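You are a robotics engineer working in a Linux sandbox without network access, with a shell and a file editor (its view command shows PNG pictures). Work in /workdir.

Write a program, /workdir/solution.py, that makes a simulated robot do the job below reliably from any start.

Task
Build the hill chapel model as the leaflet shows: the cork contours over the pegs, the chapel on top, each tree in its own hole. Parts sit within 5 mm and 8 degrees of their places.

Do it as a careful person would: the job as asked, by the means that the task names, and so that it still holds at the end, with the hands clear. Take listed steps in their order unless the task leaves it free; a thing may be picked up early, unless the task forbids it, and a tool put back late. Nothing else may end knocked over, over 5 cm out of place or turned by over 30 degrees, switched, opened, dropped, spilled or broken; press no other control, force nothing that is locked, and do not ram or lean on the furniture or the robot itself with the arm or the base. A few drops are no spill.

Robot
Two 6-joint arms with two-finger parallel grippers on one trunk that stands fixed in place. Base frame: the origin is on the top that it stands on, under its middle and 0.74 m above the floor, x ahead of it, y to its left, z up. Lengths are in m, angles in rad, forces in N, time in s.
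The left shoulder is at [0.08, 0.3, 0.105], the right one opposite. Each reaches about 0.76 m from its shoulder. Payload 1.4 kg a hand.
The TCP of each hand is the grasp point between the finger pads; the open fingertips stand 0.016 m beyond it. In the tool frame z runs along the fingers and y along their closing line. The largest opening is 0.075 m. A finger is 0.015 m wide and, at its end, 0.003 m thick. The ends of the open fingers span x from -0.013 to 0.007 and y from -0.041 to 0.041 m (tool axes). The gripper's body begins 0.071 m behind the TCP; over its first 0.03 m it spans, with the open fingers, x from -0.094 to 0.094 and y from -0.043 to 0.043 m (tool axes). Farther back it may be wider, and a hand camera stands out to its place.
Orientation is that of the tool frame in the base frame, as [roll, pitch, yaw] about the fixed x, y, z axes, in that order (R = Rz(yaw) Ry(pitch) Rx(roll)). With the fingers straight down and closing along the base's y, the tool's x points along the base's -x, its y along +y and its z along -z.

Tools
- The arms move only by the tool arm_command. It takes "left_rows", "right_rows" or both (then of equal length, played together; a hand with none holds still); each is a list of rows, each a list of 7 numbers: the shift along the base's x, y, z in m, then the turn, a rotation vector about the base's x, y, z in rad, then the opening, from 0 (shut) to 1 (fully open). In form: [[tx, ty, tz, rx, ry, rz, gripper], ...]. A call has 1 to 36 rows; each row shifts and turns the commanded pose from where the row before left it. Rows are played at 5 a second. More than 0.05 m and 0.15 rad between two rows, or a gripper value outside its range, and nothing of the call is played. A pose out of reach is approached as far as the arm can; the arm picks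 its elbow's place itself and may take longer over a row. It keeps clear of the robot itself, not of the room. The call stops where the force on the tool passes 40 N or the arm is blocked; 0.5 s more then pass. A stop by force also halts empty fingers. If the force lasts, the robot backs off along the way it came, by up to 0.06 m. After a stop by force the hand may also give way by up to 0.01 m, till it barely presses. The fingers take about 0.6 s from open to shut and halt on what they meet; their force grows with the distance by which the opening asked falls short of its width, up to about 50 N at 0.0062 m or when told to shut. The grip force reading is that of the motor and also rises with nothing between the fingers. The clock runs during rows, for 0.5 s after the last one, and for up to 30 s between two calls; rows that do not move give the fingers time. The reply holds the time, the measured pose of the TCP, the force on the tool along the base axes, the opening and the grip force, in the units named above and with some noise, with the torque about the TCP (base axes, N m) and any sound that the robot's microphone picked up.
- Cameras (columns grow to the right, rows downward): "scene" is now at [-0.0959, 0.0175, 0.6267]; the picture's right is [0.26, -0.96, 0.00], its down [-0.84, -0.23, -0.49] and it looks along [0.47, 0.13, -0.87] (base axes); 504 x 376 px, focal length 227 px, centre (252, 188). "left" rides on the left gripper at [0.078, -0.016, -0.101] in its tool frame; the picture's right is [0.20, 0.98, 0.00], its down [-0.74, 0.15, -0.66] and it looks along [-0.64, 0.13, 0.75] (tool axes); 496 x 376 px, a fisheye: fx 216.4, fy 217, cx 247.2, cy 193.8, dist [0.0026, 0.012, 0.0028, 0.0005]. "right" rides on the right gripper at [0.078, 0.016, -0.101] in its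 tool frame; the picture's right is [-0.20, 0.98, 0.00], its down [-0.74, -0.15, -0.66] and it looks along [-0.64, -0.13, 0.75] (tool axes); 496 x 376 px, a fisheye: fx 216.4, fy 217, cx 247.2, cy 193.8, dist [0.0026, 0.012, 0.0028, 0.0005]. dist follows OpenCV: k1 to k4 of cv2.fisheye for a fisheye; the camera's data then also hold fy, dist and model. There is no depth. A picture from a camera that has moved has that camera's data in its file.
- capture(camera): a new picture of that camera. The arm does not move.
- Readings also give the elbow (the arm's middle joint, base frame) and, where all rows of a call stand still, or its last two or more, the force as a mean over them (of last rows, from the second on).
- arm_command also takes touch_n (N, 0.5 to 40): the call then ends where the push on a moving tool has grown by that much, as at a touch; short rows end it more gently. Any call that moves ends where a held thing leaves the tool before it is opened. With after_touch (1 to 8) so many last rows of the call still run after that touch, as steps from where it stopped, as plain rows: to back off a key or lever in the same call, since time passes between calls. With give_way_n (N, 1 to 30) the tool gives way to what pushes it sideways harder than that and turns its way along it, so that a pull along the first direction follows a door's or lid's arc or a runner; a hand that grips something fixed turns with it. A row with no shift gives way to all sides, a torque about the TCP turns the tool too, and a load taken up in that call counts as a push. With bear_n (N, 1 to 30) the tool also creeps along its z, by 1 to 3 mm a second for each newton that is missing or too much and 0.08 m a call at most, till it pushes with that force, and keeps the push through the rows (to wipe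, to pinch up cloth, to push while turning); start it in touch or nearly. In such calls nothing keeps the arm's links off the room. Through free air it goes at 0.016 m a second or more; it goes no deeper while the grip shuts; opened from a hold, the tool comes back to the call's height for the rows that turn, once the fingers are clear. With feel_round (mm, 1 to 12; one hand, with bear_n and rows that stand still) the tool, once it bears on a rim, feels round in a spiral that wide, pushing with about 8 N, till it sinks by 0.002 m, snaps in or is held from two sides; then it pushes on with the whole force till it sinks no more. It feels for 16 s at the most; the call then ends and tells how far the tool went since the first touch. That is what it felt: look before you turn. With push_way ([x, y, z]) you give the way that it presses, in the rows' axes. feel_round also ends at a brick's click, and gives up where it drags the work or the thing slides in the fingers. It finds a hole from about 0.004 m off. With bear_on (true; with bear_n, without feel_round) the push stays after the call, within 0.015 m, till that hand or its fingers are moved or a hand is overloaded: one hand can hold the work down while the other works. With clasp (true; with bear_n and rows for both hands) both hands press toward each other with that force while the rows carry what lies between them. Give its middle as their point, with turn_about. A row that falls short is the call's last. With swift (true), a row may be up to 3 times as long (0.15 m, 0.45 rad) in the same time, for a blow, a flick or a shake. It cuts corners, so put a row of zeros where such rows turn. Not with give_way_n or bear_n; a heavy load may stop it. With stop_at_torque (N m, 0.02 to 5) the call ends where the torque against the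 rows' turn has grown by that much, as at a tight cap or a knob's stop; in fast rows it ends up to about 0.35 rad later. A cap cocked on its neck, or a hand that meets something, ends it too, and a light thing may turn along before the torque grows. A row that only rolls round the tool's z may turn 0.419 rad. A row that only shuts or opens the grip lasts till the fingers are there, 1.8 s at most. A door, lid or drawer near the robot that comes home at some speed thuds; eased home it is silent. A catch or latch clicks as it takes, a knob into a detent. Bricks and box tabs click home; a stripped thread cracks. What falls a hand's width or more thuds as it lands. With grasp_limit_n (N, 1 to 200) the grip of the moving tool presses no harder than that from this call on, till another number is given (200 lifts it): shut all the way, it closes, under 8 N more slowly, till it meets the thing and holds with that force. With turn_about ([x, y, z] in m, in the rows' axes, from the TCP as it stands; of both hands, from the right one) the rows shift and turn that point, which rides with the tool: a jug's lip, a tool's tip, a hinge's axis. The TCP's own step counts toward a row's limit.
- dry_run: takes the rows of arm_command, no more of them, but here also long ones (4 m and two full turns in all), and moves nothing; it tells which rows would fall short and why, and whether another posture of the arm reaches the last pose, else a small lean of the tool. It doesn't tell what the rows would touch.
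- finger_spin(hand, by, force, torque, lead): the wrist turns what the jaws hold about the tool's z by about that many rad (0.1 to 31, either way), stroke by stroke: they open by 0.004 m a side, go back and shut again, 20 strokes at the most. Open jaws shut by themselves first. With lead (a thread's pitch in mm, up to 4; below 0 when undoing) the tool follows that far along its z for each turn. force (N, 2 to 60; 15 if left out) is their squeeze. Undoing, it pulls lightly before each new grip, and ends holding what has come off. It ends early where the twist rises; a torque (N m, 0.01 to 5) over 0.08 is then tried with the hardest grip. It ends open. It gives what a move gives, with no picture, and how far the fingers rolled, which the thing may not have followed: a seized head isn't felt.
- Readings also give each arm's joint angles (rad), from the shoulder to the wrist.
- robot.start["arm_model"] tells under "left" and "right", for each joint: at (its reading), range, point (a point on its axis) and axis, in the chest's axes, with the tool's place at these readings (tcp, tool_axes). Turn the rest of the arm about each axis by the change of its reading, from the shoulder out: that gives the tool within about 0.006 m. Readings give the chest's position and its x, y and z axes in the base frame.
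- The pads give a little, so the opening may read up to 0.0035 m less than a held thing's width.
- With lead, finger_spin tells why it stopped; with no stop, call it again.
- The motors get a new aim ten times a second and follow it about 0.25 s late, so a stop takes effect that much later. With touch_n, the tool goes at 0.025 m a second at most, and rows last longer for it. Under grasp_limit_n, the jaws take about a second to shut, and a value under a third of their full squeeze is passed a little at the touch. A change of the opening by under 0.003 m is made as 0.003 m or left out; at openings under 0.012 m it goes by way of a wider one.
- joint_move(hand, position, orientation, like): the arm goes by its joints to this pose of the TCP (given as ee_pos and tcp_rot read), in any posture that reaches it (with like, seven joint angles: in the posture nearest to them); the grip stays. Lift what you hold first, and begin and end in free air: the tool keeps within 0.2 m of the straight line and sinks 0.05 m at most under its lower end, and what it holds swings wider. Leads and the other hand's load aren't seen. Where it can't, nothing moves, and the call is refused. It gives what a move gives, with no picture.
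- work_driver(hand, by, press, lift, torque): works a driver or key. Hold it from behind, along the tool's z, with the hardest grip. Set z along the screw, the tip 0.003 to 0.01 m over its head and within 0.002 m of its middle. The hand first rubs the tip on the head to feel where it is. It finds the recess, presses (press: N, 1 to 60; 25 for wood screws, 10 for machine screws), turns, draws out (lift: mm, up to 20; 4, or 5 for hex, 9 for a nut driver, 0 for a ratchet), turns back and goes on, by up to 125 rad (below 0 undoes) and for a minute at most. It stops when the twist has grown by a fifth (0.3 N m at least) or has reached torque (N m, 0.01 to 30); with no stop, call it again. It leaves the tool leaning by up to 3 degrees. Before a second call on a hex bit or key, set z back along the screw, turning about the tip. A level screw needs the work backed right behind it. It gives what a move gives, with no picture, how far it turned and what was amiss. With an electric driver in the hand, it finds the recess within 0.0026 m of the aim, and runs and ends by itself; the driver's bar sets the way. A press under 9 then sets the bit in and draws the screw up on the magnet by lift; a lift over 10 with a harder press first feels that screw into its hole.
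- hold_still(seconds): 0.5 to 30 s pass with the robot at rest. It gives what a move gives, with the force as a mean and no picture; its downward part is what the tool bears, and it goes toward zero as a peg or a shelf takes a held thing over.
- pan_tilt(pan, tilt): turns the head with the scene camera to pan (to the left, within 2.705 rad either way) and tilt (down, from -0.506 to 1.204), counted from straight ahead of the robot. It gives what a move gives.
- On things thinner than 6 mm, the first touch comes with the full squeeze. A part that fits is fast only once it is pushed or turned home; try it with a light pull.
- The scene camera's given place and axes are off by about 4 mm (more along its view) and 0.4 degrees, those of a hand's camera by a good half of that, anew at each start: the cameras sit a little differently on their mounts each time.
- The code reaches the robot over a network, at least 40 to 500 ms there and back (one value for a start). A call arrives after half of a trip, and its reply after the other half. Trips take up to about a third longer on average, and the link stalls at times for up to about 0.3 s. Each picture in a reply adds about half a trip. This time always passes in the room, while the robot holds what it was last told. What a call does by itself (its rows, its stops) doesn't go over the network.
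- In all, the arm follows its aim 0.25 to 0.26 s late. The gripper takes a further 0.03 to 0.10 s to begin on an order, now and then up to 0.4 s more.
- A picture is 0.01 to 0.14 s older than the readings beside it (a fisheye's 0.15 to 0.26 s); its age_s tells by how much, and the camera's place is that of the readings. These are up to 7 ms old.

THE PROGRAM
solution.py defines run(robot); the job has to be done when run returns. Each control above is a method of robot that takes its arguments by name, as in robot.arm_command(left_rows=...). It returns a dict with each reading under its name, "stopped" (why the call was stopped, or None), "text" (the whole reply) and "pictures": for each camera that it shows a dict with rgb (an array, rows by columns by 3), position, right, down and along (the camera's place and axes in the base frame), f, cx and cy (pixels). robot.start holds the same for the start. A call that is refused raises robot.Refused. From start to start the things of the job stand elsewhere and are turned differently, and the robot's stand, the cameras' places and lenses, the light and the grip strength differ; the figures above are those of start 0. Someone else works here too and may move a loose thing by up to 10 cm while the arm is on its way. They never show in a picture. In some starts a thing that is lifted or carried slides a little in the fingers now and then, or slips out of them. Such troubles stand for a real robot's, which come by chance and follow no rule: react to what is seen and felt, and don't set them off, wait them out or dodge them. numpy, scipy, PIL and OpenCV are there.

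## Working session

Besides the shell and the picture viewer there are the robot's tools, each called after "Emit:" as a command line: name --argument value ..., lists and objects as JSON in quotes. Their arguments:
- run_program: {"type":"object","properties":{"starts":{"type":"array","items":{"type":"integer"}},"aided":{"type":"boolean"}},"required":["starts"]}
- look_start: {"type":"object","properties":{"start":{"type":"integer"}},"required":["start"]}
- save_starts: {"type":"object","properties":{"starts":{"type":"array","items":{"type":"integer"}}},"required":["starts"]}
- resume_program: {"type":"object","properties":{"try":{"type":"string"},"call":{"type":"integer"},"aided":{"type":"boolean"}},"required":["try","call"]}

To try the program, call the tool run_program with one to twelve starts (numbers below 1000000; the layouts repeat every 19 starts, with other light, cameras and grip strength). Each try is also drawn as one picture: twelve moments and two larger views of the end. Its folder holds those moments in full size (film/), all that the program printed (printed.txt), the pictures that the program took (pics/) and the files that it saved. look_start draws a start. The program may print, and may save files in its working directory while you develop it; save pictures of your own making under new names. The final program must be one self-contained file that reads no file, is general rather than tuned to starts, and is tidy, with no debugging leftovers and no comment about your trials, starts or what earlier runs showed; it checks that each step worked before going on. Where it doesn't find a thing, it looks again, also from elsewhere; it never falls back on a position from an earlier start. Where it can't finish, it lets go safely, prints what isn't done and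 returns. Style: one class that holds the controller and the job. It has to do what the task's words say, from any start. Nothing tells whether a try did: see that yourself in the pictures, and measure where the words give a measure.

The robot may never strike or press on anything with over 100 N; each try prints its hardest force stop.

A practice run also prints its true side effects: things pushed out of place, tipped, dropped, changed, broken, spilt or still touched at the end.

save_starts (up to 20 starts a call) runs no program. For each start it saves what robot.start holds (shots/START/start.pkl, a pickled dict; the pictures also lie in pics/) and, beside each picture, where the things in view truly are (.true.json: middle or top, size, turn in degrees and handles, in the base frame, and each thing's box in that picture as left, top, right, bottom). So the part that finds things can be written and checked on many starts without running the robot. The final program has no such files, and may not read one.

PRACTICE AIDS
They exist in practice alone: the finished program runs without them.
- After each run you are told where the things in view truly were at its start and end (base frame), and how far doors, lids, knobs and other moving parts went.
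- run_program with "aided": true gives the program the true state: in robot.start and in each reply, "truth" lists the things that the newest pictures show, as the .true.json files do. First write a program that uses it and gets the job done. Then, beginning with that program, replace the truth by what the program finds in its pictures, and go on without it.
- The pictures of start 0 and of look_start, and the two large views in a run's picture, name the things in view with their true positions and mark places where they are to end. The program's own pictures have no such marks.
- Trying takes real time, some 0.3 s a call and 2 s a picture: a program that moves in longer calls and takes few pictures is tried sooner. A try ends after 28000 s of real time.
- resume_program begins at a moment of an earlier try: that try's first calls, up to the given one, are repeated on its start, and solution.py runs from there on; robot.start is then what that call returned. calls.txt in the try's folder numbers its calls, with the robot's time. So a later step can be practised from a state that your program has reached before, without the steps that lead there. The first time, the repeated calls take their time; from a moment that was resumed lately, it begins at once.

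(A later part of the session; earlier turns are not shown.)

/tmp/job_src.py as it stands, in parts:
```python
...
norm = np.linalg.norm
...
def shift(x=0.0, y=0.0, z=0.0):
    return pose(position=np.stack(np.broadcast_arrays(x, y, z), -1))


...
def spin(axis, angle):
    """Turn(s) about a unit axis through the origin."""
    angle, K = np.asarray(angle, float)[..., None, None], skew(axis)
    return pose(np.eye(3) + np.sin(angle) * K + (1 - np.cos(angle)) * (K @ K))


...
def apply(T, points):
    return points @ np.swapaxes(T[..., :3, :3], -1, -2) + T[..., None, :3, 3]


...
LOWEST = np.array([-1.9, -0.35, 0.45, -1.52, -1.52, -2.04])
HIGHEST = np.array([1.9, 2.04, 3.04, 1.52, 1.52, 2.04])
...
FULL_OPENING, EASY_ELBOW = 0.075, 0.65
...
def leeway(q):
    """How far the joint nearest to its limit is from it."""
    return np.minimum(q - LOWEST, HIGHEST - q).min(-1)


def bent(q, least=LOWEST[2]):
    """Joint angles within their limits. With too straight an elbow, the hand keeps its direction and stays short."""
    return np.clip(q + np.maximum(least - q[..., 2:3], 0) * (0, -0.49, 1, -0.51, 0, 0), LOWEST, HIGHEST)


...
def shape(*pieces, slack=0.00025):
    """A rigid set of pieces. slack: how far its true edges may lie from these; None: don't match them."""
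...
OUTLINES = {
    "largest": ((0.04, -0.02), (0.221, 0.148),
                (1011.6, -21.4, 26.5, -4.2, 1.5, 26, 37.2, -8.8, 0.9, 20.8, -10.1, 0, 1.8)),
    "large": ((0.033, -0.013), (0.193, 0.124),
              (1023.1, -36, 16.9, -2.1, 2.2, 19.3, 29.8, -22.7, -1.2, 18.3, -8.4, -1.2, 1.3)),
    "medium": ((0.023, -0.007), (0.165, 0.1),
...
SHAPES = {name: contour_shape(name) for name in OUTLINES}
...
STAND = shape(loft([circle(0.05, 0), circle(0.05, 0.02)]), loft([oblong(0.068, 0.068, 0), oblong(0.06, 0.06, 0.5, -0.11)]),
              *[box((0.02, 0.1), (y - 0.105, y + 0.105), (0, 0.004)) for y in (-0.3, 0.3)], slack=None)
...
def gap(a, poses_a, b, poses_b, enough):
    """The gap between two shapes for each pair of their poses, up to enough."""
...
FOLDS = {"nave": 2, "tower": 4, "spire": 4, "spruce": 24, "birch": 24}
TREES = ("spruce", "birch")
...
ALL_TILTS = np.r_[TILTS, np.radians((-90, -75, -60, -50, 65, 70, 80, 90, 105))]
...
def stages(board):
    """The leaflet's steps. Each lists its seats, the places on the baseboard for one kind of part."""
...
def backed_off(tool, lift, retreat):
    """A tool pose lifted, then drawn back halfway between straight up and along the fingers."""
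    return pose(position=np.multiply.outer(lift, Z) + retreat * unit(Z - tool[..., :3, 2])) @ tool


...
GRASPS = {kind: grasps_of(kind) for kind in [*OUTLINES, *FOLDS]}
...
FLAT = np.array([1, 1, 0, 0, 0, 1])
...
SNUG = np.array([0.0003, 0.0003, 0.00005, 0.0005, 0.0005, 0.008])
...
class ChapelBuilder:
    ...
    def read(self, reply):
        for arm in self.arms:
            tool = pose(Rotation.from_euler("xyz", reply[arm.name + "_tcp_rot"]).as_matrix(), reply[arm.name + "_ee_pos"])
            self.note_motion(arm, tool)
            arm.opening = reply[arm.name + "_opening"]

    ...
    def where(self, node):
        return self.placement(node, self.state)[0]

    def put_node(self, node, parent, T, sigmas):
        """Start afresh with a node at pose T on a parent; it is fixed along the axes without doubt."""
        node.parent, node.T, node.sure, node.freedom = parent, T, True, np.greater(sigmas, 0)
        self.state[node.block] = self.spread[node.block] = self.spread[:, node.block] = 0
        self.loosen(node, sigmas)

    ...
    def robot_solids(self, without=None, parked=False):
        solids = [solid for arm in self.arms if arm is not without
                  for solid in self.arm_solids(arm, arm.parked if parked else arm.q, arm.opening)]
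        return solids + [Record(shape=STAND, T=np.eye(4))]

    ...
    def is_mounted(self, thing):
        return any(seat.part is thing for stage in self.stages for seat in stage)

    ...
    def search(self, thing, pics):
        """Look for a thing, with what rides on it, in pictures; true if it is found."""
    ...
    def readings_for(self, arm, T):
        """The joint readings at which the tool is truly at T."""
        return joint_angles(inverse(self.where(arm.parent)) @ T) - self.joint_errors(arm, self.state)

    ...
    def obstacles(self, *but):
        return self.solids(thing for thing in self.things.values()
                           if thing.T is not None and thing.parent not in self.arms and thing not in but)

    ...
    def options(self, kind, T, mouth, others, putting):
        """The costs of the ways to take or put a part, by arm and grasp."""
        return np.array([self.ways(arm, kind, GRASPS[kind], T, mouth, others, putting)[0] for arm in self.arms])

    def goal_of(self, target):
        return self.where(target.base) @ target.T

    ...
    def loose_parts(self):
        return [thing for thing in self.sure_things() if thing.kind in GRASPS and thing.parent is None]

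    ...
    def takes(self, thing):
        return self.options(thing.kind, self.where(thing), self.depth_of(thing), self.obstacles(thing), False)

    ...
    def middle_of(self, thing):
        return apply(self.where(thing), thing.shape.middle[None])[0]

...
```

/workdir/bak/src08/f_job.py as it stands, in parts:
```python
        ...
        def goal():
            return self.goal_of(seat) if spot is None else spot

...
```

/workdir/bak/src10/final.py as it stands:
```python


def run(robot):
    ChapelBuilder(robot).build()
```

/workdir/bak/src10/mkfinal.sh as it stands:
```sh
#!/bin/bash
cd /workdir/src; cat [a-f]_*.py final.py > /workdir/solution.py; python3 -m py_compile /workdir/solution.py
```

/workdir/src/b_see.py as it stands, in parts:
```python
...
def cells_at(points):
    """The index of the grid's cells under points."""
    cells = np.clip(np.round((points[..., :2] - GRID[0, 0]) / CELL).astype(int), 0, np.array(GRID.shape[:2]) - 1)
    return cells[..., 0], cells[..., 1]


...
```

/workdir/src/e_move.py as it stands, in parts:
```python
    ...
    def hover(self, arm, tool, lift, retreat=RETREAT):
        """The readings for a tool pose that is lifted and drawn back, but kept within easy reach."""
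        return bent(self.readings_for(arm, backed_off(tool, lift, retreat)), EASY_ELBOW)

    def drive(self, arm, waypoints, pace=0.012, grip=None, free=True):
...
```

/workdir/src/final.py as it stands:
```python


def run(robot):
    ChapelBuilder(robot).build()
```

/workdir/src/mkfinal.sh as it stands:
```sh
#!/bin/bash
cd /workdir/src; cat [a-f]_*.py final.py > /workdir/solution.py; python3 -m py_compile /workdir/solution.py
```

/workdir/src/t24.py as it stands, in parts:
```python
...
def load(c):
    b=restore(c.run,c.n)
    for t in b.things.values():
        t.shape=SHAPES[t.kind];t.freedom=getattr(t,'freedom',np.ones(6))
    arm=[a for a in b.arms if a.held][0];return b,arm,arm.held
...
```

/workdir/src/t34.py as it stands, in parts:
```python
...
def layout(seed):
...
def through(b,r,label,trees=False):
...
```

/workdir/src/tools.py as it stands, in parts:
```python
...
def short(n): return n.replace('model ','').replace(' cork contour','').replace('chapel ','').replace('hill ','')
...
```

View /workdir/runs/028_start161/film.png

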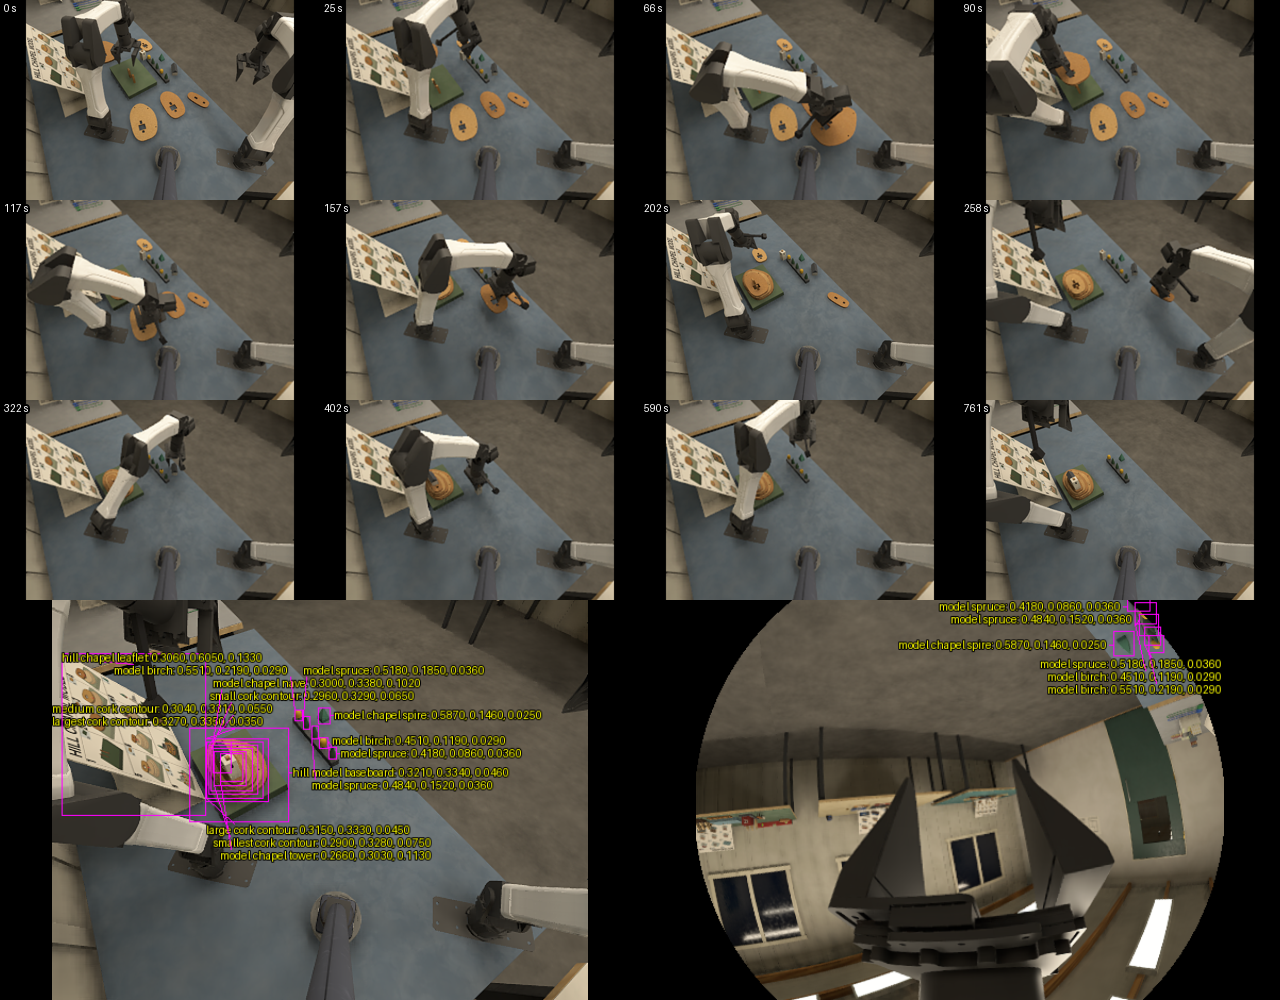

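```bash
cd /workdir/runs/028_start161; ls; cat printed.txt; tail -70 calls.txt | cut -c1-200; ls pics | tail -30 | tr '\n' ' '
```

```text
calls.txt
film
film.png
pics
printed.txt
solution.py
Not done: spire at (-0.022, 0.000), spruce at (0.139, -0.025), birch at (0.049, -0.086), spruce at (0.112, 0.013), spruce at (0.088, -0.050), birch at (-0.018, -0.061)
187 339.8 s capture
188 341.6 s arm_command
189 343.0 s arm_command
190 343.1 s capture
191 344.8 s arm_command
192 345.8 s arm_command
193 347.0 s arm_command
194 347.1 s capture
195 349.4 s arm_command
196 351.7 s arm_command
197 351.8 s capture
198 361.9 s arm_command
199 362.0 s capture
200 364.3 s arm_command
201 364.4 s capture
202 365.9 s arm_command
203 367.6 s arm_command
204 369.0 s arm_command
205 371.0 s arm_command
206 375.2 s arm_command
207 375.3 s capture
208 377.9 s arm_command
209 378.0 s capture
210 379.6 s arm_command
211 381.0 s arm_command
212 382.0 s arm_command
213 383.4 s arm_command
214 385.4 s arm_command
215 391.8 s arm_command
216 391.9 s capture
217 394.3 s arm_command
218 394.4 s capture
219 396.0 s arm_command
220 397.4 s arm_command
221 399.0 s arm_command
222 400.4 s arm_command
223 402.0 s arm_command
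224 404.0 s arm_command
225 407.7 s arm_command
226 407.8 s capture
227 410.4 s arm_command
228 410.5 s capture
229 412.2 s arm_command
230 412.4 s capture
231 413.9 s arm_command
232 414.9 s arm_command
233 416.2 s arm_command
234 416.3 s capture
235 418.5 s arm_command
236 420.7 s arm_command
237 420.8 s capture
238 454.9 s arm_command
239 455.0 s capture
240 488.6 s arm_command
241 488.7 s capture
242 523.2 s arm_command
243 523.3 s capture
244 556.7 s arm_command
245 556.9 s capture
246 590.5 s arm_command
247 590.6 s capture
248 625.0 s arm_command
249 625.2 s capture
250 658.6 s arm_command
251 658.7 s capture
252 692.4 s arm_command
253 692.5 s capture
254 727.0 s arm_command
255 727.1 s capture
256 761.1 s arm_command
252_left.json 252_left.png 261_left.json 261_left.png 263_left.json 263_left.png 265_left.json 265_left.png 269_left.json 269_left.png 272_left.json 272_left.png 275_left.json 275_left.png 278_left.json 278_left.png 281_left.json 281_left.png 284_left.json 284_left.png 287_left.json 287_left.png 290_left.json 290_left.png 293_left.json 293_left.png 295_left.json 295_left.png 298_left.json 298_left.png 
```

```bash
cd /workdir/src; export OMP_NUM_THREADS=1; cat t34.py; ls /workdir/shots | tr '\n' ' '
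```

```text
# plan through synthetic layouts: t34.py tag first last [step]
from t4 import *
def base():
    if os.path.exists('/tmp/lay.pkl'): return pickle.load(open('/tmp/lay.pkl','rb'))
    Us=[true_poses(truth_of(i)) for i in range(19)];masks={}
    for d in sorted(glob.glob('/workdir/runs/016*')):
        s=int(d.split('start')[1])%19;b=restore(os.path.basename(d),int(sorted(glob.glob(d+'/state*'))[1][-7:-4]))
        m=masks.setdefault(s in(1,14),[]);m.append((b.table,b.bare))
    masks={k:(np.mean([x[0] for x in v],0)>=.5,np.mean([x[1] for x in v],0)>=.3) for k,v in masks.items()}
    pickle.dump((Us,masks),open('/tmp/lay.pkl','wb'));return Us,masks
Us,masks=base();S0=start_of(0)
def layout(seed):
    r=np.random.default_rng(seed);front=seed%5==4 if seed>=19 else seed in(1,14)
    b=ChapelBuilder(Record(start=S0));b.table,b.bare=masks[front]
    for a in b.arms: a.q=a.parked;a.causes[:]=0
    R=Us[1 if front else 0]['rack'];U={'rack':R};fixed=b.robot_solids(parked=True)[-1:]
    for n in ['baseboard','leaflet',*OUTLINES,'nave','tower','spire']:
        for k in range(400):
            V=Us[r.integers(19)];m=SHAPES[n].middle*(1,1,0)
            T=shift(*r.normal(0,.012,2))@R@inverse(V['rack'])@V[n]@shift(*m)@spin(Z,r.normal(0,.1))@shift(*-m)
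            if all(gap(SHAPES[n],T[None],SHAPES[o],W,.008)[0]>=.008 for o,W in U.items()) and gap(SHAPES[n],T[None],STAND,np.eye(4),.003)[0]>0 and norm(apply(T,SHAPES[n].corners)[:,:2]-(.06,-.3),axis=1).min()>.06: break
        U[n]=T
    if seed<19: U={n:T for n,T in Us[seed].items() if ' ' not in n}
    for n,T in U.items(): b.put_node(b.things[n],None,T,FLAT*.001)
    for n,x in RACK_ROW.items(): b.put_node(b.things[n],b.rack,shift(x,0,.004),FLAT*.001)
    for t in b.sure_things():
        f=grown(hull_of(np.c_[cells_at(apply(b.where(t),t.shape.corners))]),.012);b.table=hull_of(np.argwhere(b.table|f&(t.kind!='leaflet')));b.bare=b.bare|f&(t.kind in GRASPS)
    return b,r
def through(b,r,label,trees=False):
    line=[]
    def do(m):
        t=m.thing;T=b.where(t);noise=lambda T,s:nudged(T,r.normal(0,1,6)*FLAT*np.repeat([s,10*s],3))
        if m.tow: U=noise(T@m.tow.end,.005);line.append('tow %s(%d)'%(t.name,norm((U-T)[:2,3])*1e3));b.put_node(t,None,U,FLAT*.001)
        elif not m.target.base: line.append('%s>%s(%.1f)'%(t.name,m.target.T[:2,3].round(2),m.hardship));b.put_node(t,None,noise(m.target.T,.002),FLAT*.001)
        else:
            b.put_node(t,b.board,m.seat.T,SNUG);m.seat.part=t
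            if m.hardship>4: line.append('%s hard %.1f'%(t.name,m.hardship))
    for st in b.stages[:None if trees else -1]:
        for _ in st:
            t,seat=b.choose([s for s in st if not s.part])
            for k in range(10):
                m=b.next_move(t,seat)
                if b.care<1: line.append("narrow")
                if m is None: break
                do(m)
                if seat.part: break
            if not seat.part:
                line.append(t.name+(' LOOP' if m else ' NOPLAN'));pickle.dump(({k:v for k,v in vars(b).items() if k!='robot'},t.name),open(f'/tmp/fail_{label}_{t.name}.pkl','wb'))
            b.put_node(t,b.board,seat.T,SNUG);seat.part=t
    return line
def failure(seed,name):
    b=ChapelBuilder.__new__(ChapelBuilder);vars(b).update(pickle.load(open(f'/tmp/fail_{seed}_{name}.pkl','rb'))[0]);t=b.things[name];return b,t,b.seat_of(t)
if __name__=='__main__':
  for i in eval(sys.argv[1]):
    b,r=layout(i);t0=time.time()
    print(i,' | '.join(through(b,r,i,len(sys.argv)>2)),'%.0fs'%(time.time()-t0),flush=True)
0 1 10 11 12 13 14 15 16 17 18 2 3 4 5 6 7 8 9 
```

```bash
cd /workdir/src; export OMP_NUM_THREADS=1; cat > t76.py <<'E'
from t34 import *
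b,r=layout(161%19)
m=SHAPES['baseboard'].middle*(1,1,0)
T=shift(.321,.334)@spin(Z,np.radians(46))@shift(*-m)
b.put_node(b.board,None,T,FLAT*.001)
for st in b.stages[:6]:
    for s in st: t=b.things[s.kind];b.put_node(t,b.board,s.T,SNUG);s.part=t
seat=b.stages[6][0];t=b.things['spire']
G=GRASPS['spire'];goal=b.goal_of(seat);print(goal[:3,3])
for care in (1,.3,0):
    b.care=care
    o=b.options('spire',goal,seat.mouth,b.obstacles(t),True);print(care,o.min(1),np.isfinite(o).sum(1), b.takes(t).min(1))
b.care=.3
n=len(ALL_TILTS)
for arm in b.arms:
    print(arm.name)
    for k in range(4):
        tools=goal@G.T[k*n:(k+1)*n]
        for lift in (0,.014):
            q=b.readings_for(arm,backed_off(tools,lift,0));print(k,lift,' '.join('%d:%.2f/%d'%(round(np.degrees(a)),leeway(x),np.minimum(x-LOWEST,HIGHEST-x).argmin()) for a,x in zip(ALL_TILTS,q) if leeway(x)>-.1))
E
python3 t76.py
```

```text
[0.266  0.3033 0.138 ]
1 [   inf 1.8852] [0 4] [0.8403    inf]
0.3 [   inf 1.7453] [ 0 12] [0.8403    inf]
0 [4.4508 1.7453] [ 6 12] [0.8403    inf]
left
0 0 -15:-0.07/3 -10:-0.02/3 -5:0.03/3 0:0.07/3 5:0.12/3 10:0.11/1 15:0.05/1 20:-0.00/1 25:-0.06/1
0 0.014 -10:-0.08/3 -5:-0.03/3 0:0.02/3 5:0.06/3 10:0.10/3 15:0.06/1 20:0.01/1 25:-0.04/1 30:-0.09/1
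1 0 -10:-0.08/1 -5:-0.08/5
1 0.014 -10:-0.07/1 -5:-0.08/5
2 0 -10:-0.08/1 -5:-0.08/5
2 0.014 -10:-0.07/1 -5:-0.08/5
3 0 -15:-0.07/3 -10:-0.02/3 -5:0.03/3 0:0.07/3 5:0.12/3 10:0.11/1 15:0.05/1 20:-0.01/1 25:-0.06/1
3 0.014 -10:-0.08/3 -5:-0.03/3 0:0.02/3 5:0.06/3 10:0.10/3 15:0.06/1 20:0.01/1 25:-0.04/1 30:-0.09/1
right
0 0 55:0.10/2 60:0.43/2 65:0.55/0 70:0.54/0 80:0.53/0 90:0.54/0 105:0.47/3
0 0.014 60:0.34/2 65:0.55/0 70:0.54/0 80:0.53/0 90:0.54/0 105:0.51/3
1 0 
1 0.014 
2 0 90:0.17/4
2 0.014 90:0.17/4
3 0 
3 0.014 
```

```bash
cd /workdir/src; export OMP_NUM_THREADS=1; cat > /tmp/e.py <<'E'
s=open('e_move.py').read()
a='''        return bent(self.readings_for(arm, backed_off(tool, lift, retreat)), EASY_ELBOW)
'''
b='''        q = bent(self.readings_for(arm, backed_off(tool, lift, retreat)), EASY_ELBOW)
        return np.clip(q, LOWEST + 0.04, HIGHEST - 0.04)
'''
assert a in s
open('e_move.py','w').write(s.replace(a,b))
E
python3 /tmp/e.py; python3 t76.py | head -4; cat > t77.py <<'E'
# put feasibility for displaced boards
from t34 import *
def displaced(seed,ang,d):
    b,r=layout(seed);T=shift(d*np.cos(ang),d*np.sin(ang))@b.where(b.board)
    others=b.obstacles(b.board)
    if min(gap(b.board.shape,T[None],o.shape,o.T,.003)[0] for o in others+[Record(shape=STAND,T=np.eye(4))])<0: return None,r
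    b.put_node(b.board,None,T,FLAT*.001);return b,r
if __name__=='__main__':
  for seed in range(int(sys.argv[1]),19,2):
    for ang in range(0,360,20):
        for d in (.1,.07,.04):
            b,r=displaced(seed,np.radians(ang),d)
            if b: break
        if not b or d<.05: continue
        line=[]
        for st in b.stages:
            for s in st:
                t=[t for t in b.things.values() if t.kind==s.kind and not b.is_mounted(t)][0]
                G=GRASPS[s.kind];ok=np.ones(len(G.T),bool)
                if s.kind in('spire','nave','tower'): ok=G.T[:,2,2]<-.6
                for care in (1,.3):
                    b.care=care
                    c=b.options(s.kind,b.goal_of(s),s.mouth,[o for o in b.obstacles(*b.loose_parts(),t)],True)[:,ok].min()
                    if c<99: break
                if care<1 or c>5: line.append('%s %s%.1f'%(s.name,'narrow '*(care<1),c))
                b.put_node(t,b.board,s.T,SNUG);s.part=t
        print(seed,ang,d,b.middle_of(b.board)[:2].round(3),' | '.join(line),flush=True)
E
(timeout 570 python3 t77.py 0 > /tmp/o0 2>&1 & timeout 570 python3 t77.py 1 > /tmp/o1 2>&1; wait); sort -n /tmp/o0 /tmp/o1
```

```text
[0.266  0.3033 0.138 ]
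1 [1.3818 1.8852] [12  4] [0.8403    inf]
0.3 [1.3818 1.7453] [16 12] [0.8403    inf]
0 [1.3818 1.7453] [16 12] [0.8403    inf]
0 120 0.1 [0.358 0.351] 
0 140 0.1 [0.331 0.328] 
0 160 0.1 [0.314 0.298] 
1 100 0.1 [0.457 0.017] 
1 120 0.07 [ 0.439 -0.02 ] spruce at (0.112, 0.013) narrow 1.4
1 320 0.07 [ 0.528 -0.126] spruce at (0.139, -0.025) narrow 1.4 | spruce at (0.112, 0.013) narrow 2.6 | spruce at (0.088, -0.050) 5.1
1 60 0.07 [ 0.509 -0.02 ] spruce at (0.139, -0.025) narrow 1.4 | spruce at (0.112, 0.013) narrow 2.5 | spruce at (0.088, -0.050) 5.5
1 80 0.07 [ 0.486 -0.012] spruce at (0.112, 0.013) narrow 2.3 | spruce at (0.088, -0.050) 5.3
2 100 0.07 [0.364 0.328] 
2 120 0.1 [0.326 0.346] 
2 140 0.1 [0.299 0.323] 
2 160 0.1 [0.282 0.293] 
2 180 0.07 [0.306 0.259] 
3 100 0.1 [0.396 0.361] 
3 120 0.07 [0.378 0.324] 
3 140 0.1 [0.336 0.327] 
3 160 0.1 [0.319 0.297] 
3 180 0.07 [0.343 0.263] 
3 200 0.07 [0.347 0.239] 
3 220 0.07 [0.359 0.218] 
3 240 0.07 [0.378 0.202] 
3 40 0.07 [0.467 0.308] 
3 60 0.07 [0.448 0.324] 
3 80 0.07 [0.425 0.332] 
4 100 0.1 [0.378 0.371] 
4 120 0.07 [0.36  0.334] 
4 140 0.07 [0.341 0.318] 
4 160 0.1 [0.301 0.307] 
4 40 0.07 [0.449 0.318] 
4 60 0.07 [0.43  0.334] 
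4 80 0.07 [0.407 0.342] 
5 100 0.1 [0.388 0.341] 
5 120 0.1 [0.355 0.33 ] 
5 140 0.1 [0.328 0.307] 
5 160 0.1 [0.311 0.277] 
5 180 0.07 [0.335 0.243] 
5 60 0.07 [0.44  0.304] 
5 80 0.07 [0.417 0.312] 
6 100 0.1 [0.356 0.349] 
6 120 0.1 [0.323 0.338] 
6 140 0.1 [0.296 0.315] 
6 160 0.07 [0.307 0.275] 
6 20 0.07 [0.439 0.275] 
6 40 0.1 [0.45  0.315] 
6 60 0.1 [0.423 0.338] 
6 80 0.1 [0.39  0.349] 
7 100 0.1 [0.388 0.354] 
7 120 0.1 [0.355 0.343] 
7 140 0.1 [0.328 0.32 ] 
7 160 0.1 [0.311 0.29 ] 
7 40 0.07 [0.459 0.301] 
7 60 0.07 [0.44  0.317] 
7 80 0.1 [0.422 0.354] 
8 100 0.07 [0.383 0.323] 
8 120 0.1 [0.345 0.341] 
8 140 0.1 [0.318 0.318] 
8 160 0.07 [0.329 0.278] 
9 100 0.1 [0.386 0.378] 
9 120 0.1 [0.353 0.367] 
9 140 0.1 [0.326 0.344] 
9 160 0.1 [0.309 0.314] 
9 180 0.07 [0.333 0.28 ] 
9 260 0.07 [0.391 0.211] 
9 40 0.07 [0.457 0.325] 
9 60 0.07 [0.438 0.341] 
9 80 0.07 [0.415 0.349] 
10 120 0.07 [0.332 0.314] 
10 140 0.07 [0.313 0.298] 
10 160 0.07 [0.301 0.277] 
11 100 0.1 [0.354 0.339] 
11 120 0.1 [0.321 0.328] 
11 140 0.1 [0.294 0.305] 
11 160 0.1 [0.277 0.275] 
11 20 0.07 [0.437 0.265] 
11 40 0.07 [0.425 0.286] 
11 60 0.07 [0.406 0.302] 
11 80 0.1 [0.388 0.339] 
12 100 0.07 [0.386 0.343] 
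12 120 0.1 [0.348 0.361] 
12 140 0.1 [0.321 0.338] 
12 160 0.1 [0.304 0.308] 
12 180 0.1 [0.298 0.274] 
12 200 0.07 [0.332 0.25 ] 
12 40 0.07 [0.452 0.319] 
12 60 0.07 [0.433 0.335] 
12 80 0.07 [0.41  0.343] 
13 100 0.07 [0.359 0.311] 
13 120 0.1 [0.321 0.329] 
13 140 0.1 [0.294 0.306] 
13 160 0.07 [0.305 0.266] 
14 100 0.1 [ 0.444 -0.006] 
14 120 0.1 [ 0.411 -0.017] 
14 140 0.07 [ 0.407 -0.059] 
14 40 0.07 [ 0.515 -0.059] spruce at (0.112, 0.013) narrow 2.5 | spruce at (0.088, -0.050) 5.6
14 60 0.1 [ 0.511 -0.017] spruce at (0.139, -0.025) narrow 1.4 | spruce at (0.112, 0.013) narrow 2.5 | spruce at (0.088, -0.050) 5.4
14 80 0.1 [ 0.478 -0.006] spruce at (0.112, 0.013) narrow 2.3
15 100 0.1 [0.359 0.35 ] 
15 120 0.07 [0.341 0.313] 
15 140 0.1 [0.299 0.316] 
15 160 0.1 [0.282 0.286] 
15 180 0.07 [0.306 0.252] 
15 20 0.1 [0.47  0.286] 
15 40 0.07 [0.43  0.297] 
15 60 0.1 [0.426 0.339] 
15 80 0.1 [0.393 0.35 ] 
16 120 0.1 [0.343 0.326] 
16 140 0.1 [0.316 0.303] 
16 160 0.1 [0.299 0.273] 
17 100 0.07 [0.384 0.335] 
17 120 0.1 [0.346 0.353] 
17 140 0.1 [0.319 0.33 ] 
17 160 0.1 [0.302 0.3  ] 
17 180 0.1 [0.296 0.266] 
17 200 0.07 [0.33  0.242] 
17 80 0.07 [0.408 0.335] 
18 100 0.1 [0.386 0.364] 
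18 120 0.1 [0.353 0.353] 
18 140 0.1 [0.326 0.33 ] 
18 160 0.1 [0.309 0.3  ] 
18 180 0.07 [0.333 0.266] 
18 240 0.07 [0.368 0.205] 
18 40 0.07 [0.457 0.311] 
18 60 0.07 [0.438 0.327] 
18 80 0.07 [0.415 0.335] 
```

```bash
cd /workdir/src; export OMP_NUM_THREADS=1; cat t71.py; cat > t78.py <<'E'
# whole plan with one thing displaced by up to 10 cm
from t34 import *
NAMES=['baseboard']*4+[*OUTLINES,'largest','largest','nave','tower','spire','rack']
def case(k):
    r0=np.random.default_rng(1000+k);seed=int(r0.choice([*range(19),1,14]));name=NAMES[k%len(NAMES)]
    b,r=layout(seed);t=b.things[name];T0=b.where(t)
    others=b.obstacles(t,*[x for x in b.things.values() if x.parent is t])+[Record(shape=STAND,T=np.eye(4))]+b.robot_solids(parked=True)
    for i in range(300):
        ang=r0.uniform(0,2*np.pi);d=r0.uniform(.08,.1) if i<200 else r0.uniform(.04,.08)
        T=shift(d*np.cos(ang),d*np.sin(ang))@T0
        if min(gap(t.shape,T[None],o.shape,o.T,.003)[0] for o in others if o.shape is not STAND or 1)>=0.002 and b.table[cells_at(apply(T,t.shape.corners))].all(): break
    else: return None,r,''
    b.put_node(t,None,T,FLAT*.001)
    return b,r,'L%d %s %d deg %.0f mm ->%s'%(seed,name,np.degrees(ang),d*1e3,b.middle_of(t)[:2].round(3))
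if __name__=='__main__':
    for k in eval(sys.argv[1]):
        b,r,label=case(k);t0=time.time()
        if b: print(k,label,':',' | '.join(through(b,r,1000+k,True)),'%.0fs'%(time.time()-t0),flush=True)
E
(nohup python3 t78.py "range(0,150,2)" > /tmp/p0 2>&1 &); (nohup python3 t78.py "range(1,150,2)" > /tmp/p1 2>&1 &); sleep 560; cat /tmp/p0 /tmp/p1
```

```text
# when did things move, by the truth of an aided run
from tools import *
for run in sys.argv[1:]:
    L=pickle.load(open(f'/workdir/runs/{run}/log.pkl','rb'));last={};print(run)
    for n,(name,kw,r) in enumerate(L[:160]):
        for x in r.get('truth') or []:
            k=short(x['name'])
            if k in TREES: continue
            c=np.array(x['centre'])
            if k in last and norm(c-last[k][1])>.004 and c[2]<.05 and abs(c[2]-last[k][1][2])<.002: print('  ',k,'calls',last[k][0],n,((c-last[k][1])*1e3).round(),x['yaw']-last[k][2])
            last[k]=(n,c,x['yaw'])
0 L4 baseboard 89 deg 84 mm ->[0.396 0.357] : small>[0.61 0.38](1.9) 30s
2 L12 baseboard 128 deg 95 mm ->[0.339 0.348] :  29s
4 L15 largest 46 deg 83 mm ->[0.646 0.569] : small>[0.54 0.44](1.9) 33s
6 L10 medium 216 deg 86 mm ->[ 0.214 -0.043] : small>[0.55 0.41](1.7) 33s
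8 L7 smallest 214 deg 84 mm ->[ 0.308 -0.118] :  28s
10 L14 largest 353 deg 97 mm ->[ 0.869 -0.098] : largest NOPLAN | tow small(47) | tow small(27) | small>[0.3  0.08](1.1) | smallest>[ 0.26 -0.21](2.2) 40s
12 L15 tower 239 deg 92 mm ->[0.539 0.035] : small>[0.54 0.44](1.9) 33s
14 L12 rack 233 deg 92 mm ->[0.429 0.079] :  28s
16 L13 baseboard 122 deg 93 mm ->[0.32 0.32] : tow small(162) | tower>[0.46 0.02](0.6) | spire>[0.46 0.02](1.3) 41s
18 L18 baseboard 163 deg 97 mm ->[0.309 0.293] : small>[0.54 0.44](1.2) | tower>[0.46 0.02](1.1) 36s
20 L17 large 357 deg 85 mm ->[0.214 0.112] :  35s
22 L18 small 330 deg 92 mm ->[0.747 0.322] : small>[0.55 0.48](2.1) 32s
24 L11 largest 15 deg 98 mm ->[0.656 0.544] : tow small(105) 38s
26 L13 nave 34 deg 94 mm ->[0.555 0.087] : tow small(121) | nave>[0.26 0.02](1.2) 47s
28 L12 spire 65 deg 97 mm ->[0.653 0.279] :  35s
1 L18 baseboard 91 deg 90 mm ->[0.401 0.356] :  28s
3 L6 baseboard 92 deg 90 mm ->[0.369 0.341] : small>[0.56 0.44](1.5) | smallest>[ 0.32 -0.03](0.6) 32s
5 L9 large 260 deg 83 mm ->[0.137 0.063] : tow small(128) | smallest>[ 0.32 -0.02](0.6) 37s
7 L1 small 293 deg 93 mm ->[ 0.78  -0.321] : tow small(188) | tow largest(145) | largest>[0.18 0.16](1.6) | medium>[ 0.22 -0.07](1.1) | smallest>[ 0.26 -0.06](0.9) | narrow 52s
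9 L15 largest 219 deg 91 mm ->[0.518 0.451] : small>[0.54 0.44](1.9) 33s
11 L6 nave 202 deg 84 mm ->[0.431 0.017] : small>[0.47 0.48](1.5) | smallest>[ 0.3  -0.03](0.6) 37s
13 L3 spire 28 deg 93 mm ->[0.669 0.187] : smallest>[ 0.32 -0.03](0.6) | spire hard 4.1 32s
15 L11 baseboard 33 deg 81 mm ->[0.438 0.285] : tow small(149) 34s
17 L14 baseboard 54 deg 86 mm ->[ 0.511 -0.034] : narrow | small>[0.32 0.13](1.6) | narrow | tow largest(120) | narrow | smallest>[ 0.21 -0.23](2.2) | narrow | narrow | narrow 162s
19 L7 largest 298 deg 84 mm ->[0.641 0.448] :  38s
21 L3 medium 29 deg 100 mm ->[0.321 0.001] : smallest>[ 0.32 -0.03](0.6) 40s
```

```bash
cd /workdir/src; export OMP_NUM_THREADS=1; cat > t79.py <<'E'
from tools import *
for d in sorted(glob.glob('/workdir/runs/0[12]*')):
    if not os.path.exists(d+'/log.pkl'): continue
    L=pickle.load(open(d+'/log.pkl','rb'));last={};out=[]
    for n,(name,kw,r) in enumerate(L):
        for x in r.get('truth') or []:
            k=short(x['name'])
            if k in TREES: continue
            c=np.array(x['centre'])
            if k in last and norm(c-last[k][1])>.02 and c[2]<.14 and abs(c[2]-last[k][1][2])<.002 and (n<25 or k in('baseboard','leaflet')): out.append('%s calls %d-%d %s %.0f'%(k,last[k][0],n,((c-last[k][1])*1e3).round()[:2],x['yaw']-last[k][2]))
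            last[k]=(n,c,x['yaw'])
    if out: print(os.path.basename(d),' | '.join(out[:3]))
E
timeout 500 python3 t79.py
```

```text
014_start16 largest calls 11-12 [91. 36.] -1
016_start41 largest calls 11-12 [-39. -38.] 2
016_start47 baseboard calls 7-8 [-31.  81.] 3
016_start49 largest calls 16-17 [ 14. -44.] 8
016_start52 largest calls 15-16 [-46.  85.] -2
018_start71 largest calls 17-18 [-39.  76.] -9
019_start68 largest calls 9-10 [-33. -40.] -2
021_start83 largest calls 11-12 [-12.  28.] 1
021_start87 largest calls 9-10 [-37. -18.] 0 | largest calls 18-19 [-31.  -9.] 1
022_start90 largest calls 15-16 [-48.  87.] 0
022_start95 largest calls 11-12 [56. 81.] -3
022_start99 baseboard calls 9-10 [-25.  85.] 8
023_start100 largest calls 11-12 [81. 53.] 1 | largest calls 23-24 [-70. -63.] 7
023_start109 largest calls 15-16 [-47.  88.] -3
025_start134 small calls 19-20 [-437.  342.] 31
026_start140 largest calls 11-12 [-53. -34.] -1
027_start154 baseboard calls 9-10 [-54.  62.] 1
```

```bash
cd /workdir/src; export OMP_NUM_THREADS=1; pkill -f t78.py; cat /tmp/p0 /tmp/p1 | grep -c .; cat /tmp/p0 /tmp/p1 | grep "NOPLAN\|LOOP\|Error"; sed -i "s/^NAMES=.*/NAMES=['baseboard','largest','largest']/; s/\[\*range(19),1,14\]/[*range(19),1,14,1,14]/; s/r0.uniform(.08,.1) if i<200/r0.uniform(.06,.1) if i<200/" t78.py; (nohup python3 t78.py "range(200,350,2)" > /tmp/p0 2>&1 &); (nohup python3 t78.py "range(201,350,2)" > /tmp/p1 2>&1 &); cat > t80.py <<'E'
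# seat errors from the "truly at the end" lines pasted on stdin
import re,sys
from tools import *
for block in re.split(r'(?m)^start ',sys.stdin.read())[1:]:
    line=re.search(r'at the end[^:]*: (.*)',block)[1]
    th=[(short(n),np.array(eval(c)),float(y)) for n,c,y in re.findall(r'\s*([a-z ]+) middle (\[[^]]*\]), turned (\S+) degrees',line)]
    B=[t for t in th if t[0]=='baseboard'][0];T=spin(Z,np.radians(B[2]));T[:3,3]=np.r_[B[1][:2],0]-T[:3,:3]@(SHAPES['baseboard'].middle*(1,1,0))
    worst=[0,0]
    for st in stages(None):
        for s in st:
            g=apply(T@s.T,SHAPES[s.kind].middle[None])[0]
            t=min((t for t in th if t[0]==s.kind),key=lambda t:norm(t[1]-g));f=360/FOLDS.get(s.kind,1)
            worst=np.maximum(worst,[norm(t[1]-g)*1e3,0 if s.kind in TREES else abs((t[2]-B[2]+f/2)%f-f/2)])
    print(block.split(':')[0],'worst %.1f mm %.0f deg'%tuple(worst))
E
ls /workdir/runs/028_start155; sleep 500
```

```text
28
10 L14 largest 353 deg 97 mm ->[ 0.869 -0.098] : largest NOPLAN | tow small(47) | tow small(27) | small>[0.3  0.08](1.1) | smallest>[ 0.26 -0.21](2.2) 40s
calls.txt
film
film.png
pics
printed.txt
solution.py
```

```bash
sleep 575; cat /tmp/p0 /tmp/p1 | grep -c .
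```

```text
44
```

```bash
sleep 575; cat /tmp/p0 /tmp/p1 | cut -c1-230
```

```text
200 L16 largest 32 deg 87 mm ->[0.636 0.487] :  39s
202 L15 largest 297 deg 64 mm ->[0.619 0.452] : small>[0.54 0.44](1.9) 40s
204 L15 baseboard 56 deg 94 mm ->[0.428 0.33 ] :  32s
206 L5 largest 356 deg 61 mm ->[0.642 0.492] : small>[0.56 0.42](1.7) 40s
208 L15 largest 268 deg 99 mm ->[0.587 0.41 ] : small>[0.54 0.44](1.9) 35s
210 L3 baseboard 118 deg 82 mm ->[0.373 0.335] : small>[0.59 0.44](1.7) | smallest>[ 0.32 -0.03](0.6) 38s
212 L1 largest 133 deg 61 mm ->[ 0.72  -0.035] : small>[0.39 0.09](1.8) | tow largest(188) | largest>[0.18 0.16](1.7) | medium>[ 0.22 -0.07](1.1) | smallest>[ 0.26 -0.06](0.9) | narrow 66s
214 L8 largest 59 deg 86 mm ->[0.62  0.539] :  41s
216 L5 baseboard 234 deg 65 mm ->[0.368 0.19 ] : small>[0.53 0.46](1.7) 35s
218 L8 largest 36 deg 88 mm ->[0.647 0.517] :  37s
220 L10 largest 318 deg 65 mm ->[0.605 0.4  ] : small>[0.55 0.41](1.7) 41s
222 L6 baseboard 25 deg 95 mm ->[0.459 0.291] : tow small(101) | smallest>[ 0.32 -0.03](0.6) 34s
224 L6 largest 336 deg 96 mm ->[0.694 0.483] : largest>[0.55 0.44](1.8) | small>[0.47 0.48](1.5) | smallest>[ 0.32 -0.03](0.6) 45s
226 L0 largest 2 deg 61 mm ->[0.622 0.484] :  35s
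228 L1 baseboard 88 deg 91 mm ->[0.476 0.01 ] : small>[0.23 0.17](1.8) | tow largest(124) | narrow | medium>[ 0.2  -0.18](1.0) | smallest>[ 0.25 -0.14](0.9) | narrow 43s
230 L9 largest 6 deg 73 mm ->[0.659 0.536] : tow small(128) | smallest>[ 0.32 -0.02](0.6) 39s
232 L5 largest 185 deg 63 mm ->[0.518 0.49 ] : small>[0.56 0.42](1.7) 36s
234 L14 baseboard 94 deg 73 mm ->[ 0.456 -0.031] : spire>[0.29 0.12](0.9) | tow largest(118) | largest>[0.37 0.23](1.1) | tow small(122) | smallest>[ 0.21 -0.21](2.2) 50s
236 L15 largest 349 deg 71 mm ->[0.659 0.496] : small>[0.54 0.44](1.9) 38s
238 L13 largest 7 deg 91 mm ->[0.626 0.485] : tow small(121) 44s
240 L6 baseboard 73 deg 78 mm ->[0.396 0.326] : tow small(82) | smallest>[ 0.32 -0.03](0.6) 38s
242 L10 largest 75 deg 64 mm ->[0.573 0.505] : small>[0.55 0.41](1.7) 40s
244 L7 largest 344 deg 85 mm ->[0.682 0.499] :  33s
246 L1 baseboard 97 deg 77 mm ->[ 0.464 -0.005] : small>[0.23 0.17](1.8) | tow largest(124) | narrow | medium>[ 0.19 -0.13](1.0) | smallest>[ 0.25 -0.14](0.9) | spruce 2>[ 0.29 -0.  ](0.4) 66s
248 L15 largest 219 deg 96 mm ->[0.515 0.448] : small>[0.54 0.44](1.9) 36s
250 L13 largest 348 deg 61 mm ->[0.596 0.46 ] : tow small(121) 48s
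252 L15 baseboard 125 deg 70 mm ->[0.335 0.309] : small>[0.56 0.42](1.4) | spire>[0.38 0.02](1.0) 37s
254 L12 largest 302 deg 62 mm ->[0.606 0.472] :  30s
256 L10 largest 44 deg 70 mm ->[0.606 0.492] : small>[0.55 0.41](1.7) 41s
258 L0 baseboard 166 deg 82 mm ->[0.329 0.283] : small>[0.56 0.42](1.2) | spire>[0.48 0.02](1.1) 37s
260 L14 largest 277 deg 79 mm ->[ 0.784 -0.165] : spire>[0.36 0.04](0.9) | tow small(40) | small>[0.23 0.18](1.1) | tower>[0.31 0.09](0.4) | tow largest(144) | narrow | smallest>[ 0.26 -0.21](2.2) 111s
262 L18 largest 52 deg 66 mm ->[0.581 0.599] :  38s
264 L14 baseboard 63 deg 90 mm ->[ 0.502 -0.024] : spire>[ 0.31 -0.  ](0.9) | tow largest(98) | largest>[0.39 0.19](1.6) | tow small(122) | smallest>[ 0.21 -0.21](2.2) | narrow | narrow | narrow 104s
266 L17 largest 69 deg 79 mm ->[0.592 0.583] :  34s
268 L18 largest 23 deg 81 mm ->[0.616 0.58 ] :  34s
270 L4 baseboard 134 deg 81 mm ->[0.338 0.331] : small>[0.58 0.4 ](1.9) | spire>[0.46 0.02](1.5) 41s
272 L17 largest 351 deg 96 mm ->[0.659 0.495] :  38s
201 L14 baseboard 71 deg 70 mm ->[ 0.483 -0.038] : spire>[0.34 0.12](0.9) | tow largest(118) | largest>[0.39 0.22](1.1) | tow small(122) | smallest>[ 0.21 -0.21](2.2) | narrow | narrow 135s
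203 L14 largest 348 deg 81 mm ->[ 0.853 -0.103] : largest NOPLAN | tow small(47) | tow small(27) | small>[0.3  0.08](1.1) | smallest>[ 0.26 -0.21](2.2) 44s
205 L2 largest 47 deg 91 mm ->[0.639 0.538] : small>[0.55 0.44](1.8) 33s
207 L14 baseboard 122 deg 94 mm ->[ 0.411 -0.024] : spire>[0.34 0.12](0.9) | tow largest(118) | tow small(171) | smallest>[ 0.18 -0.19](2.2) 49s
209 L8 largest 82 deg 66 mm ->[0.584 0.531] :  39s
211 L1 largest 319 deg 65 mm ->[ 0.812 -0.121] : largest NOPLAN | medium>[ 0.22 -0.07](1.1) | small>[0.3  0.08](1.8) | smallest>[ 0.26 -0.06](0.9) | narrow 44s
213 L1 baseboard 66 deg 71 mm ->[ 0.502 -0.015] : narrow | small>[0.23 0.17](1.8) | narrow | tow largest(103) | narrow | medium>[ 0.22 -0.13](1.0) | smallest>[ 0.25 -0.14](0.9) | narrow | narrow | narrow 114s
215 L4 largest 5 deg 66 mm ->[0.642 0.533] : small>[0.48 0.48](1.9) 35s
217 L10 largest 76 deg 91 mm ->[0.578 0.532] : small>[0.55 0.41](1.7) 42s
219 L1 baseboard 108 deg 75 mm ->[ 0.45 -0.01] : small>[0.23 0.17](1.8) | tow largest(124) | narrow | medium>[ 0.19 -0.13](1.0) | smallest>[ 0.25 -0.14](0.9) | spruce 3>[0.26 0.07](0.4) 67s
221 L6 largest 120 deg 67 mm ->[0.572 0.579] : small>[0.47 0.48](1.5) | smallest>[ 0.32 -0.03](0.6) 38s
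223 L0 largest 18 deg 88 mm ->[0.645 0.508] :  32s
225 L10 baseboard 118 deg 73 mm ->[0.332 0.317] : small>[0.51 0.44](1.7) 40s
227 L1 largest 118 deg 64 mm ->[ 0.732 -0.023] : small>[0.39 0.09](1.8) | spire>[0.26 0.09](0.9) | tow largest(185) | tow largest(87) | medium>[ 0.22 -0.07](1.1) | smallest>[ 0.26 -0.06](0.9) | narrow 80s
229 L7 largest 177 deg 72 mm ->[0.529 0.525] :  34s
231 L9 baseboard 158 deg 80 mm ->[0.329 0.309] : small>[0.56 0.42](2.1) | spire>[0.38 0.02](0.8) 38s
233 L5 largest 213 deg 65 mm ->[0.526 0.46 ] : small>[0.56 0.42](1.7) 38s
235 L8 largest 66 deg 77 mm ->[0.607 0.535] :  36s
237 L14 baseboard 37 deg 63 mm ->[ 0.511 -0.066] : narrow | small>[0.35 0.1 ](1.6) | narrow | tow largest(120) | largest>[0.2  0.19](2.2) | smallest>[ 0.26 -0.26](2.2) | spire NOPLAN | narrow | narrow | narrow 194s
239 L18 largest 36 deg 95 mm ->[0.619 0.604] :  33s
241 L17 largest 259 deg 61 mm ->[0.553 0.449] :  34s
243 L5 baseboard 86 deg 78 mm ->[0.409 0.321] : tow small(183) 39s
245 L1 largest 353 deg 89 mm ->[ 0.851 -0.088] : largest NOPLAN | medium>[ 0.22 -0.07](1.1) | small>[0.3  0.08](1.8) | smallest>[ 0.26 -0.06](0.9) | narrow 38s
247 L1 largest 6 deg 90 mm ->[ 0.851 -0.068] : largest NOPLAN | medium>[ 0.22 -0.07](1.1) | small>[0.3  0.08](1.8) | smallest>[ 0.26 -0.06](0.9) | narrow 43s
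249 L7 baseboard 110 deg 82 mm ->[0.377 0.333] :  35s
251 L16 largest 150 deg 86 mm ->[0.487 0.482] :  38s
253 L6 largest 310 deg 83 mm ->[0.66  0.459] : small>[0.47 0.48](1.5) | smallest>[ 0.32 -0.03](0.6) 37s
255 L12 baseboard 171 deg 66 mm ->[0.333 0.284] : spire>[0.48 0.04](2.0) 36s
257 L2 largest 69 deg 72 mm ->[0.603 0.538] : small>[0.55 0.44](1.8) 36s
259 L15 largest 284 deg 75 mm ->[0.608 0.437] : small>[0.54 0.44](1.9) 38s
261 L18 baseboard 116 deg 93 mm ->[0.362 0.349] : small>[0.5  0.51](1.4) 35s
263 L13 largest 170 deg 86 mm ->[0.451 0.486] : tow small(121) 44s
```

```bash
cd /workdir/src; pkill -f t78.py; cat /tmp/p0 /tmp/p1 | grep "NOPLAN\|LOOP\|Error" | cut -c1-120; ./mkfinal.sh; cp -r /workdir/src /workdir/bak/src11; grep -c "LOWEST + 0.04" /workdir/solution.py
```

```text
203 L14 largest 348 deg 81 mm ->[ 0.853 -0.103] : largest NOPLAN | tow small(47) | tow small(27) | small>[0.3  0.08](1.1
211 L1 largest 319 deg 65 mm ->[ 0.812 -0.121] : largest NOPLAN | medium>[ 0.22 -0.07](1.1) | small>[0.3  0.08](1.8) | s
237 L14 baseboard 37 deg 63 mm ->[ 0.511 -0.066] : narrow | small>[0.35 0.1 ](1.6) | narrow | tow largest(120) | largest
245 L1 largest 353 deg 89 mm ->[ 0.851 -0.088] : largest NOPLAN | medium>[ 0.22 -0.07](1.1) | small>[0.3  0.08](1.8) | s
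247 L1 largest 6 deg 90 mm ->[ 0.851 -0.068] : largest NOPLAN | medium>[ 0.22 -0.07](1.1) | small>[0.3  0.08](1.8) | sma
1
```

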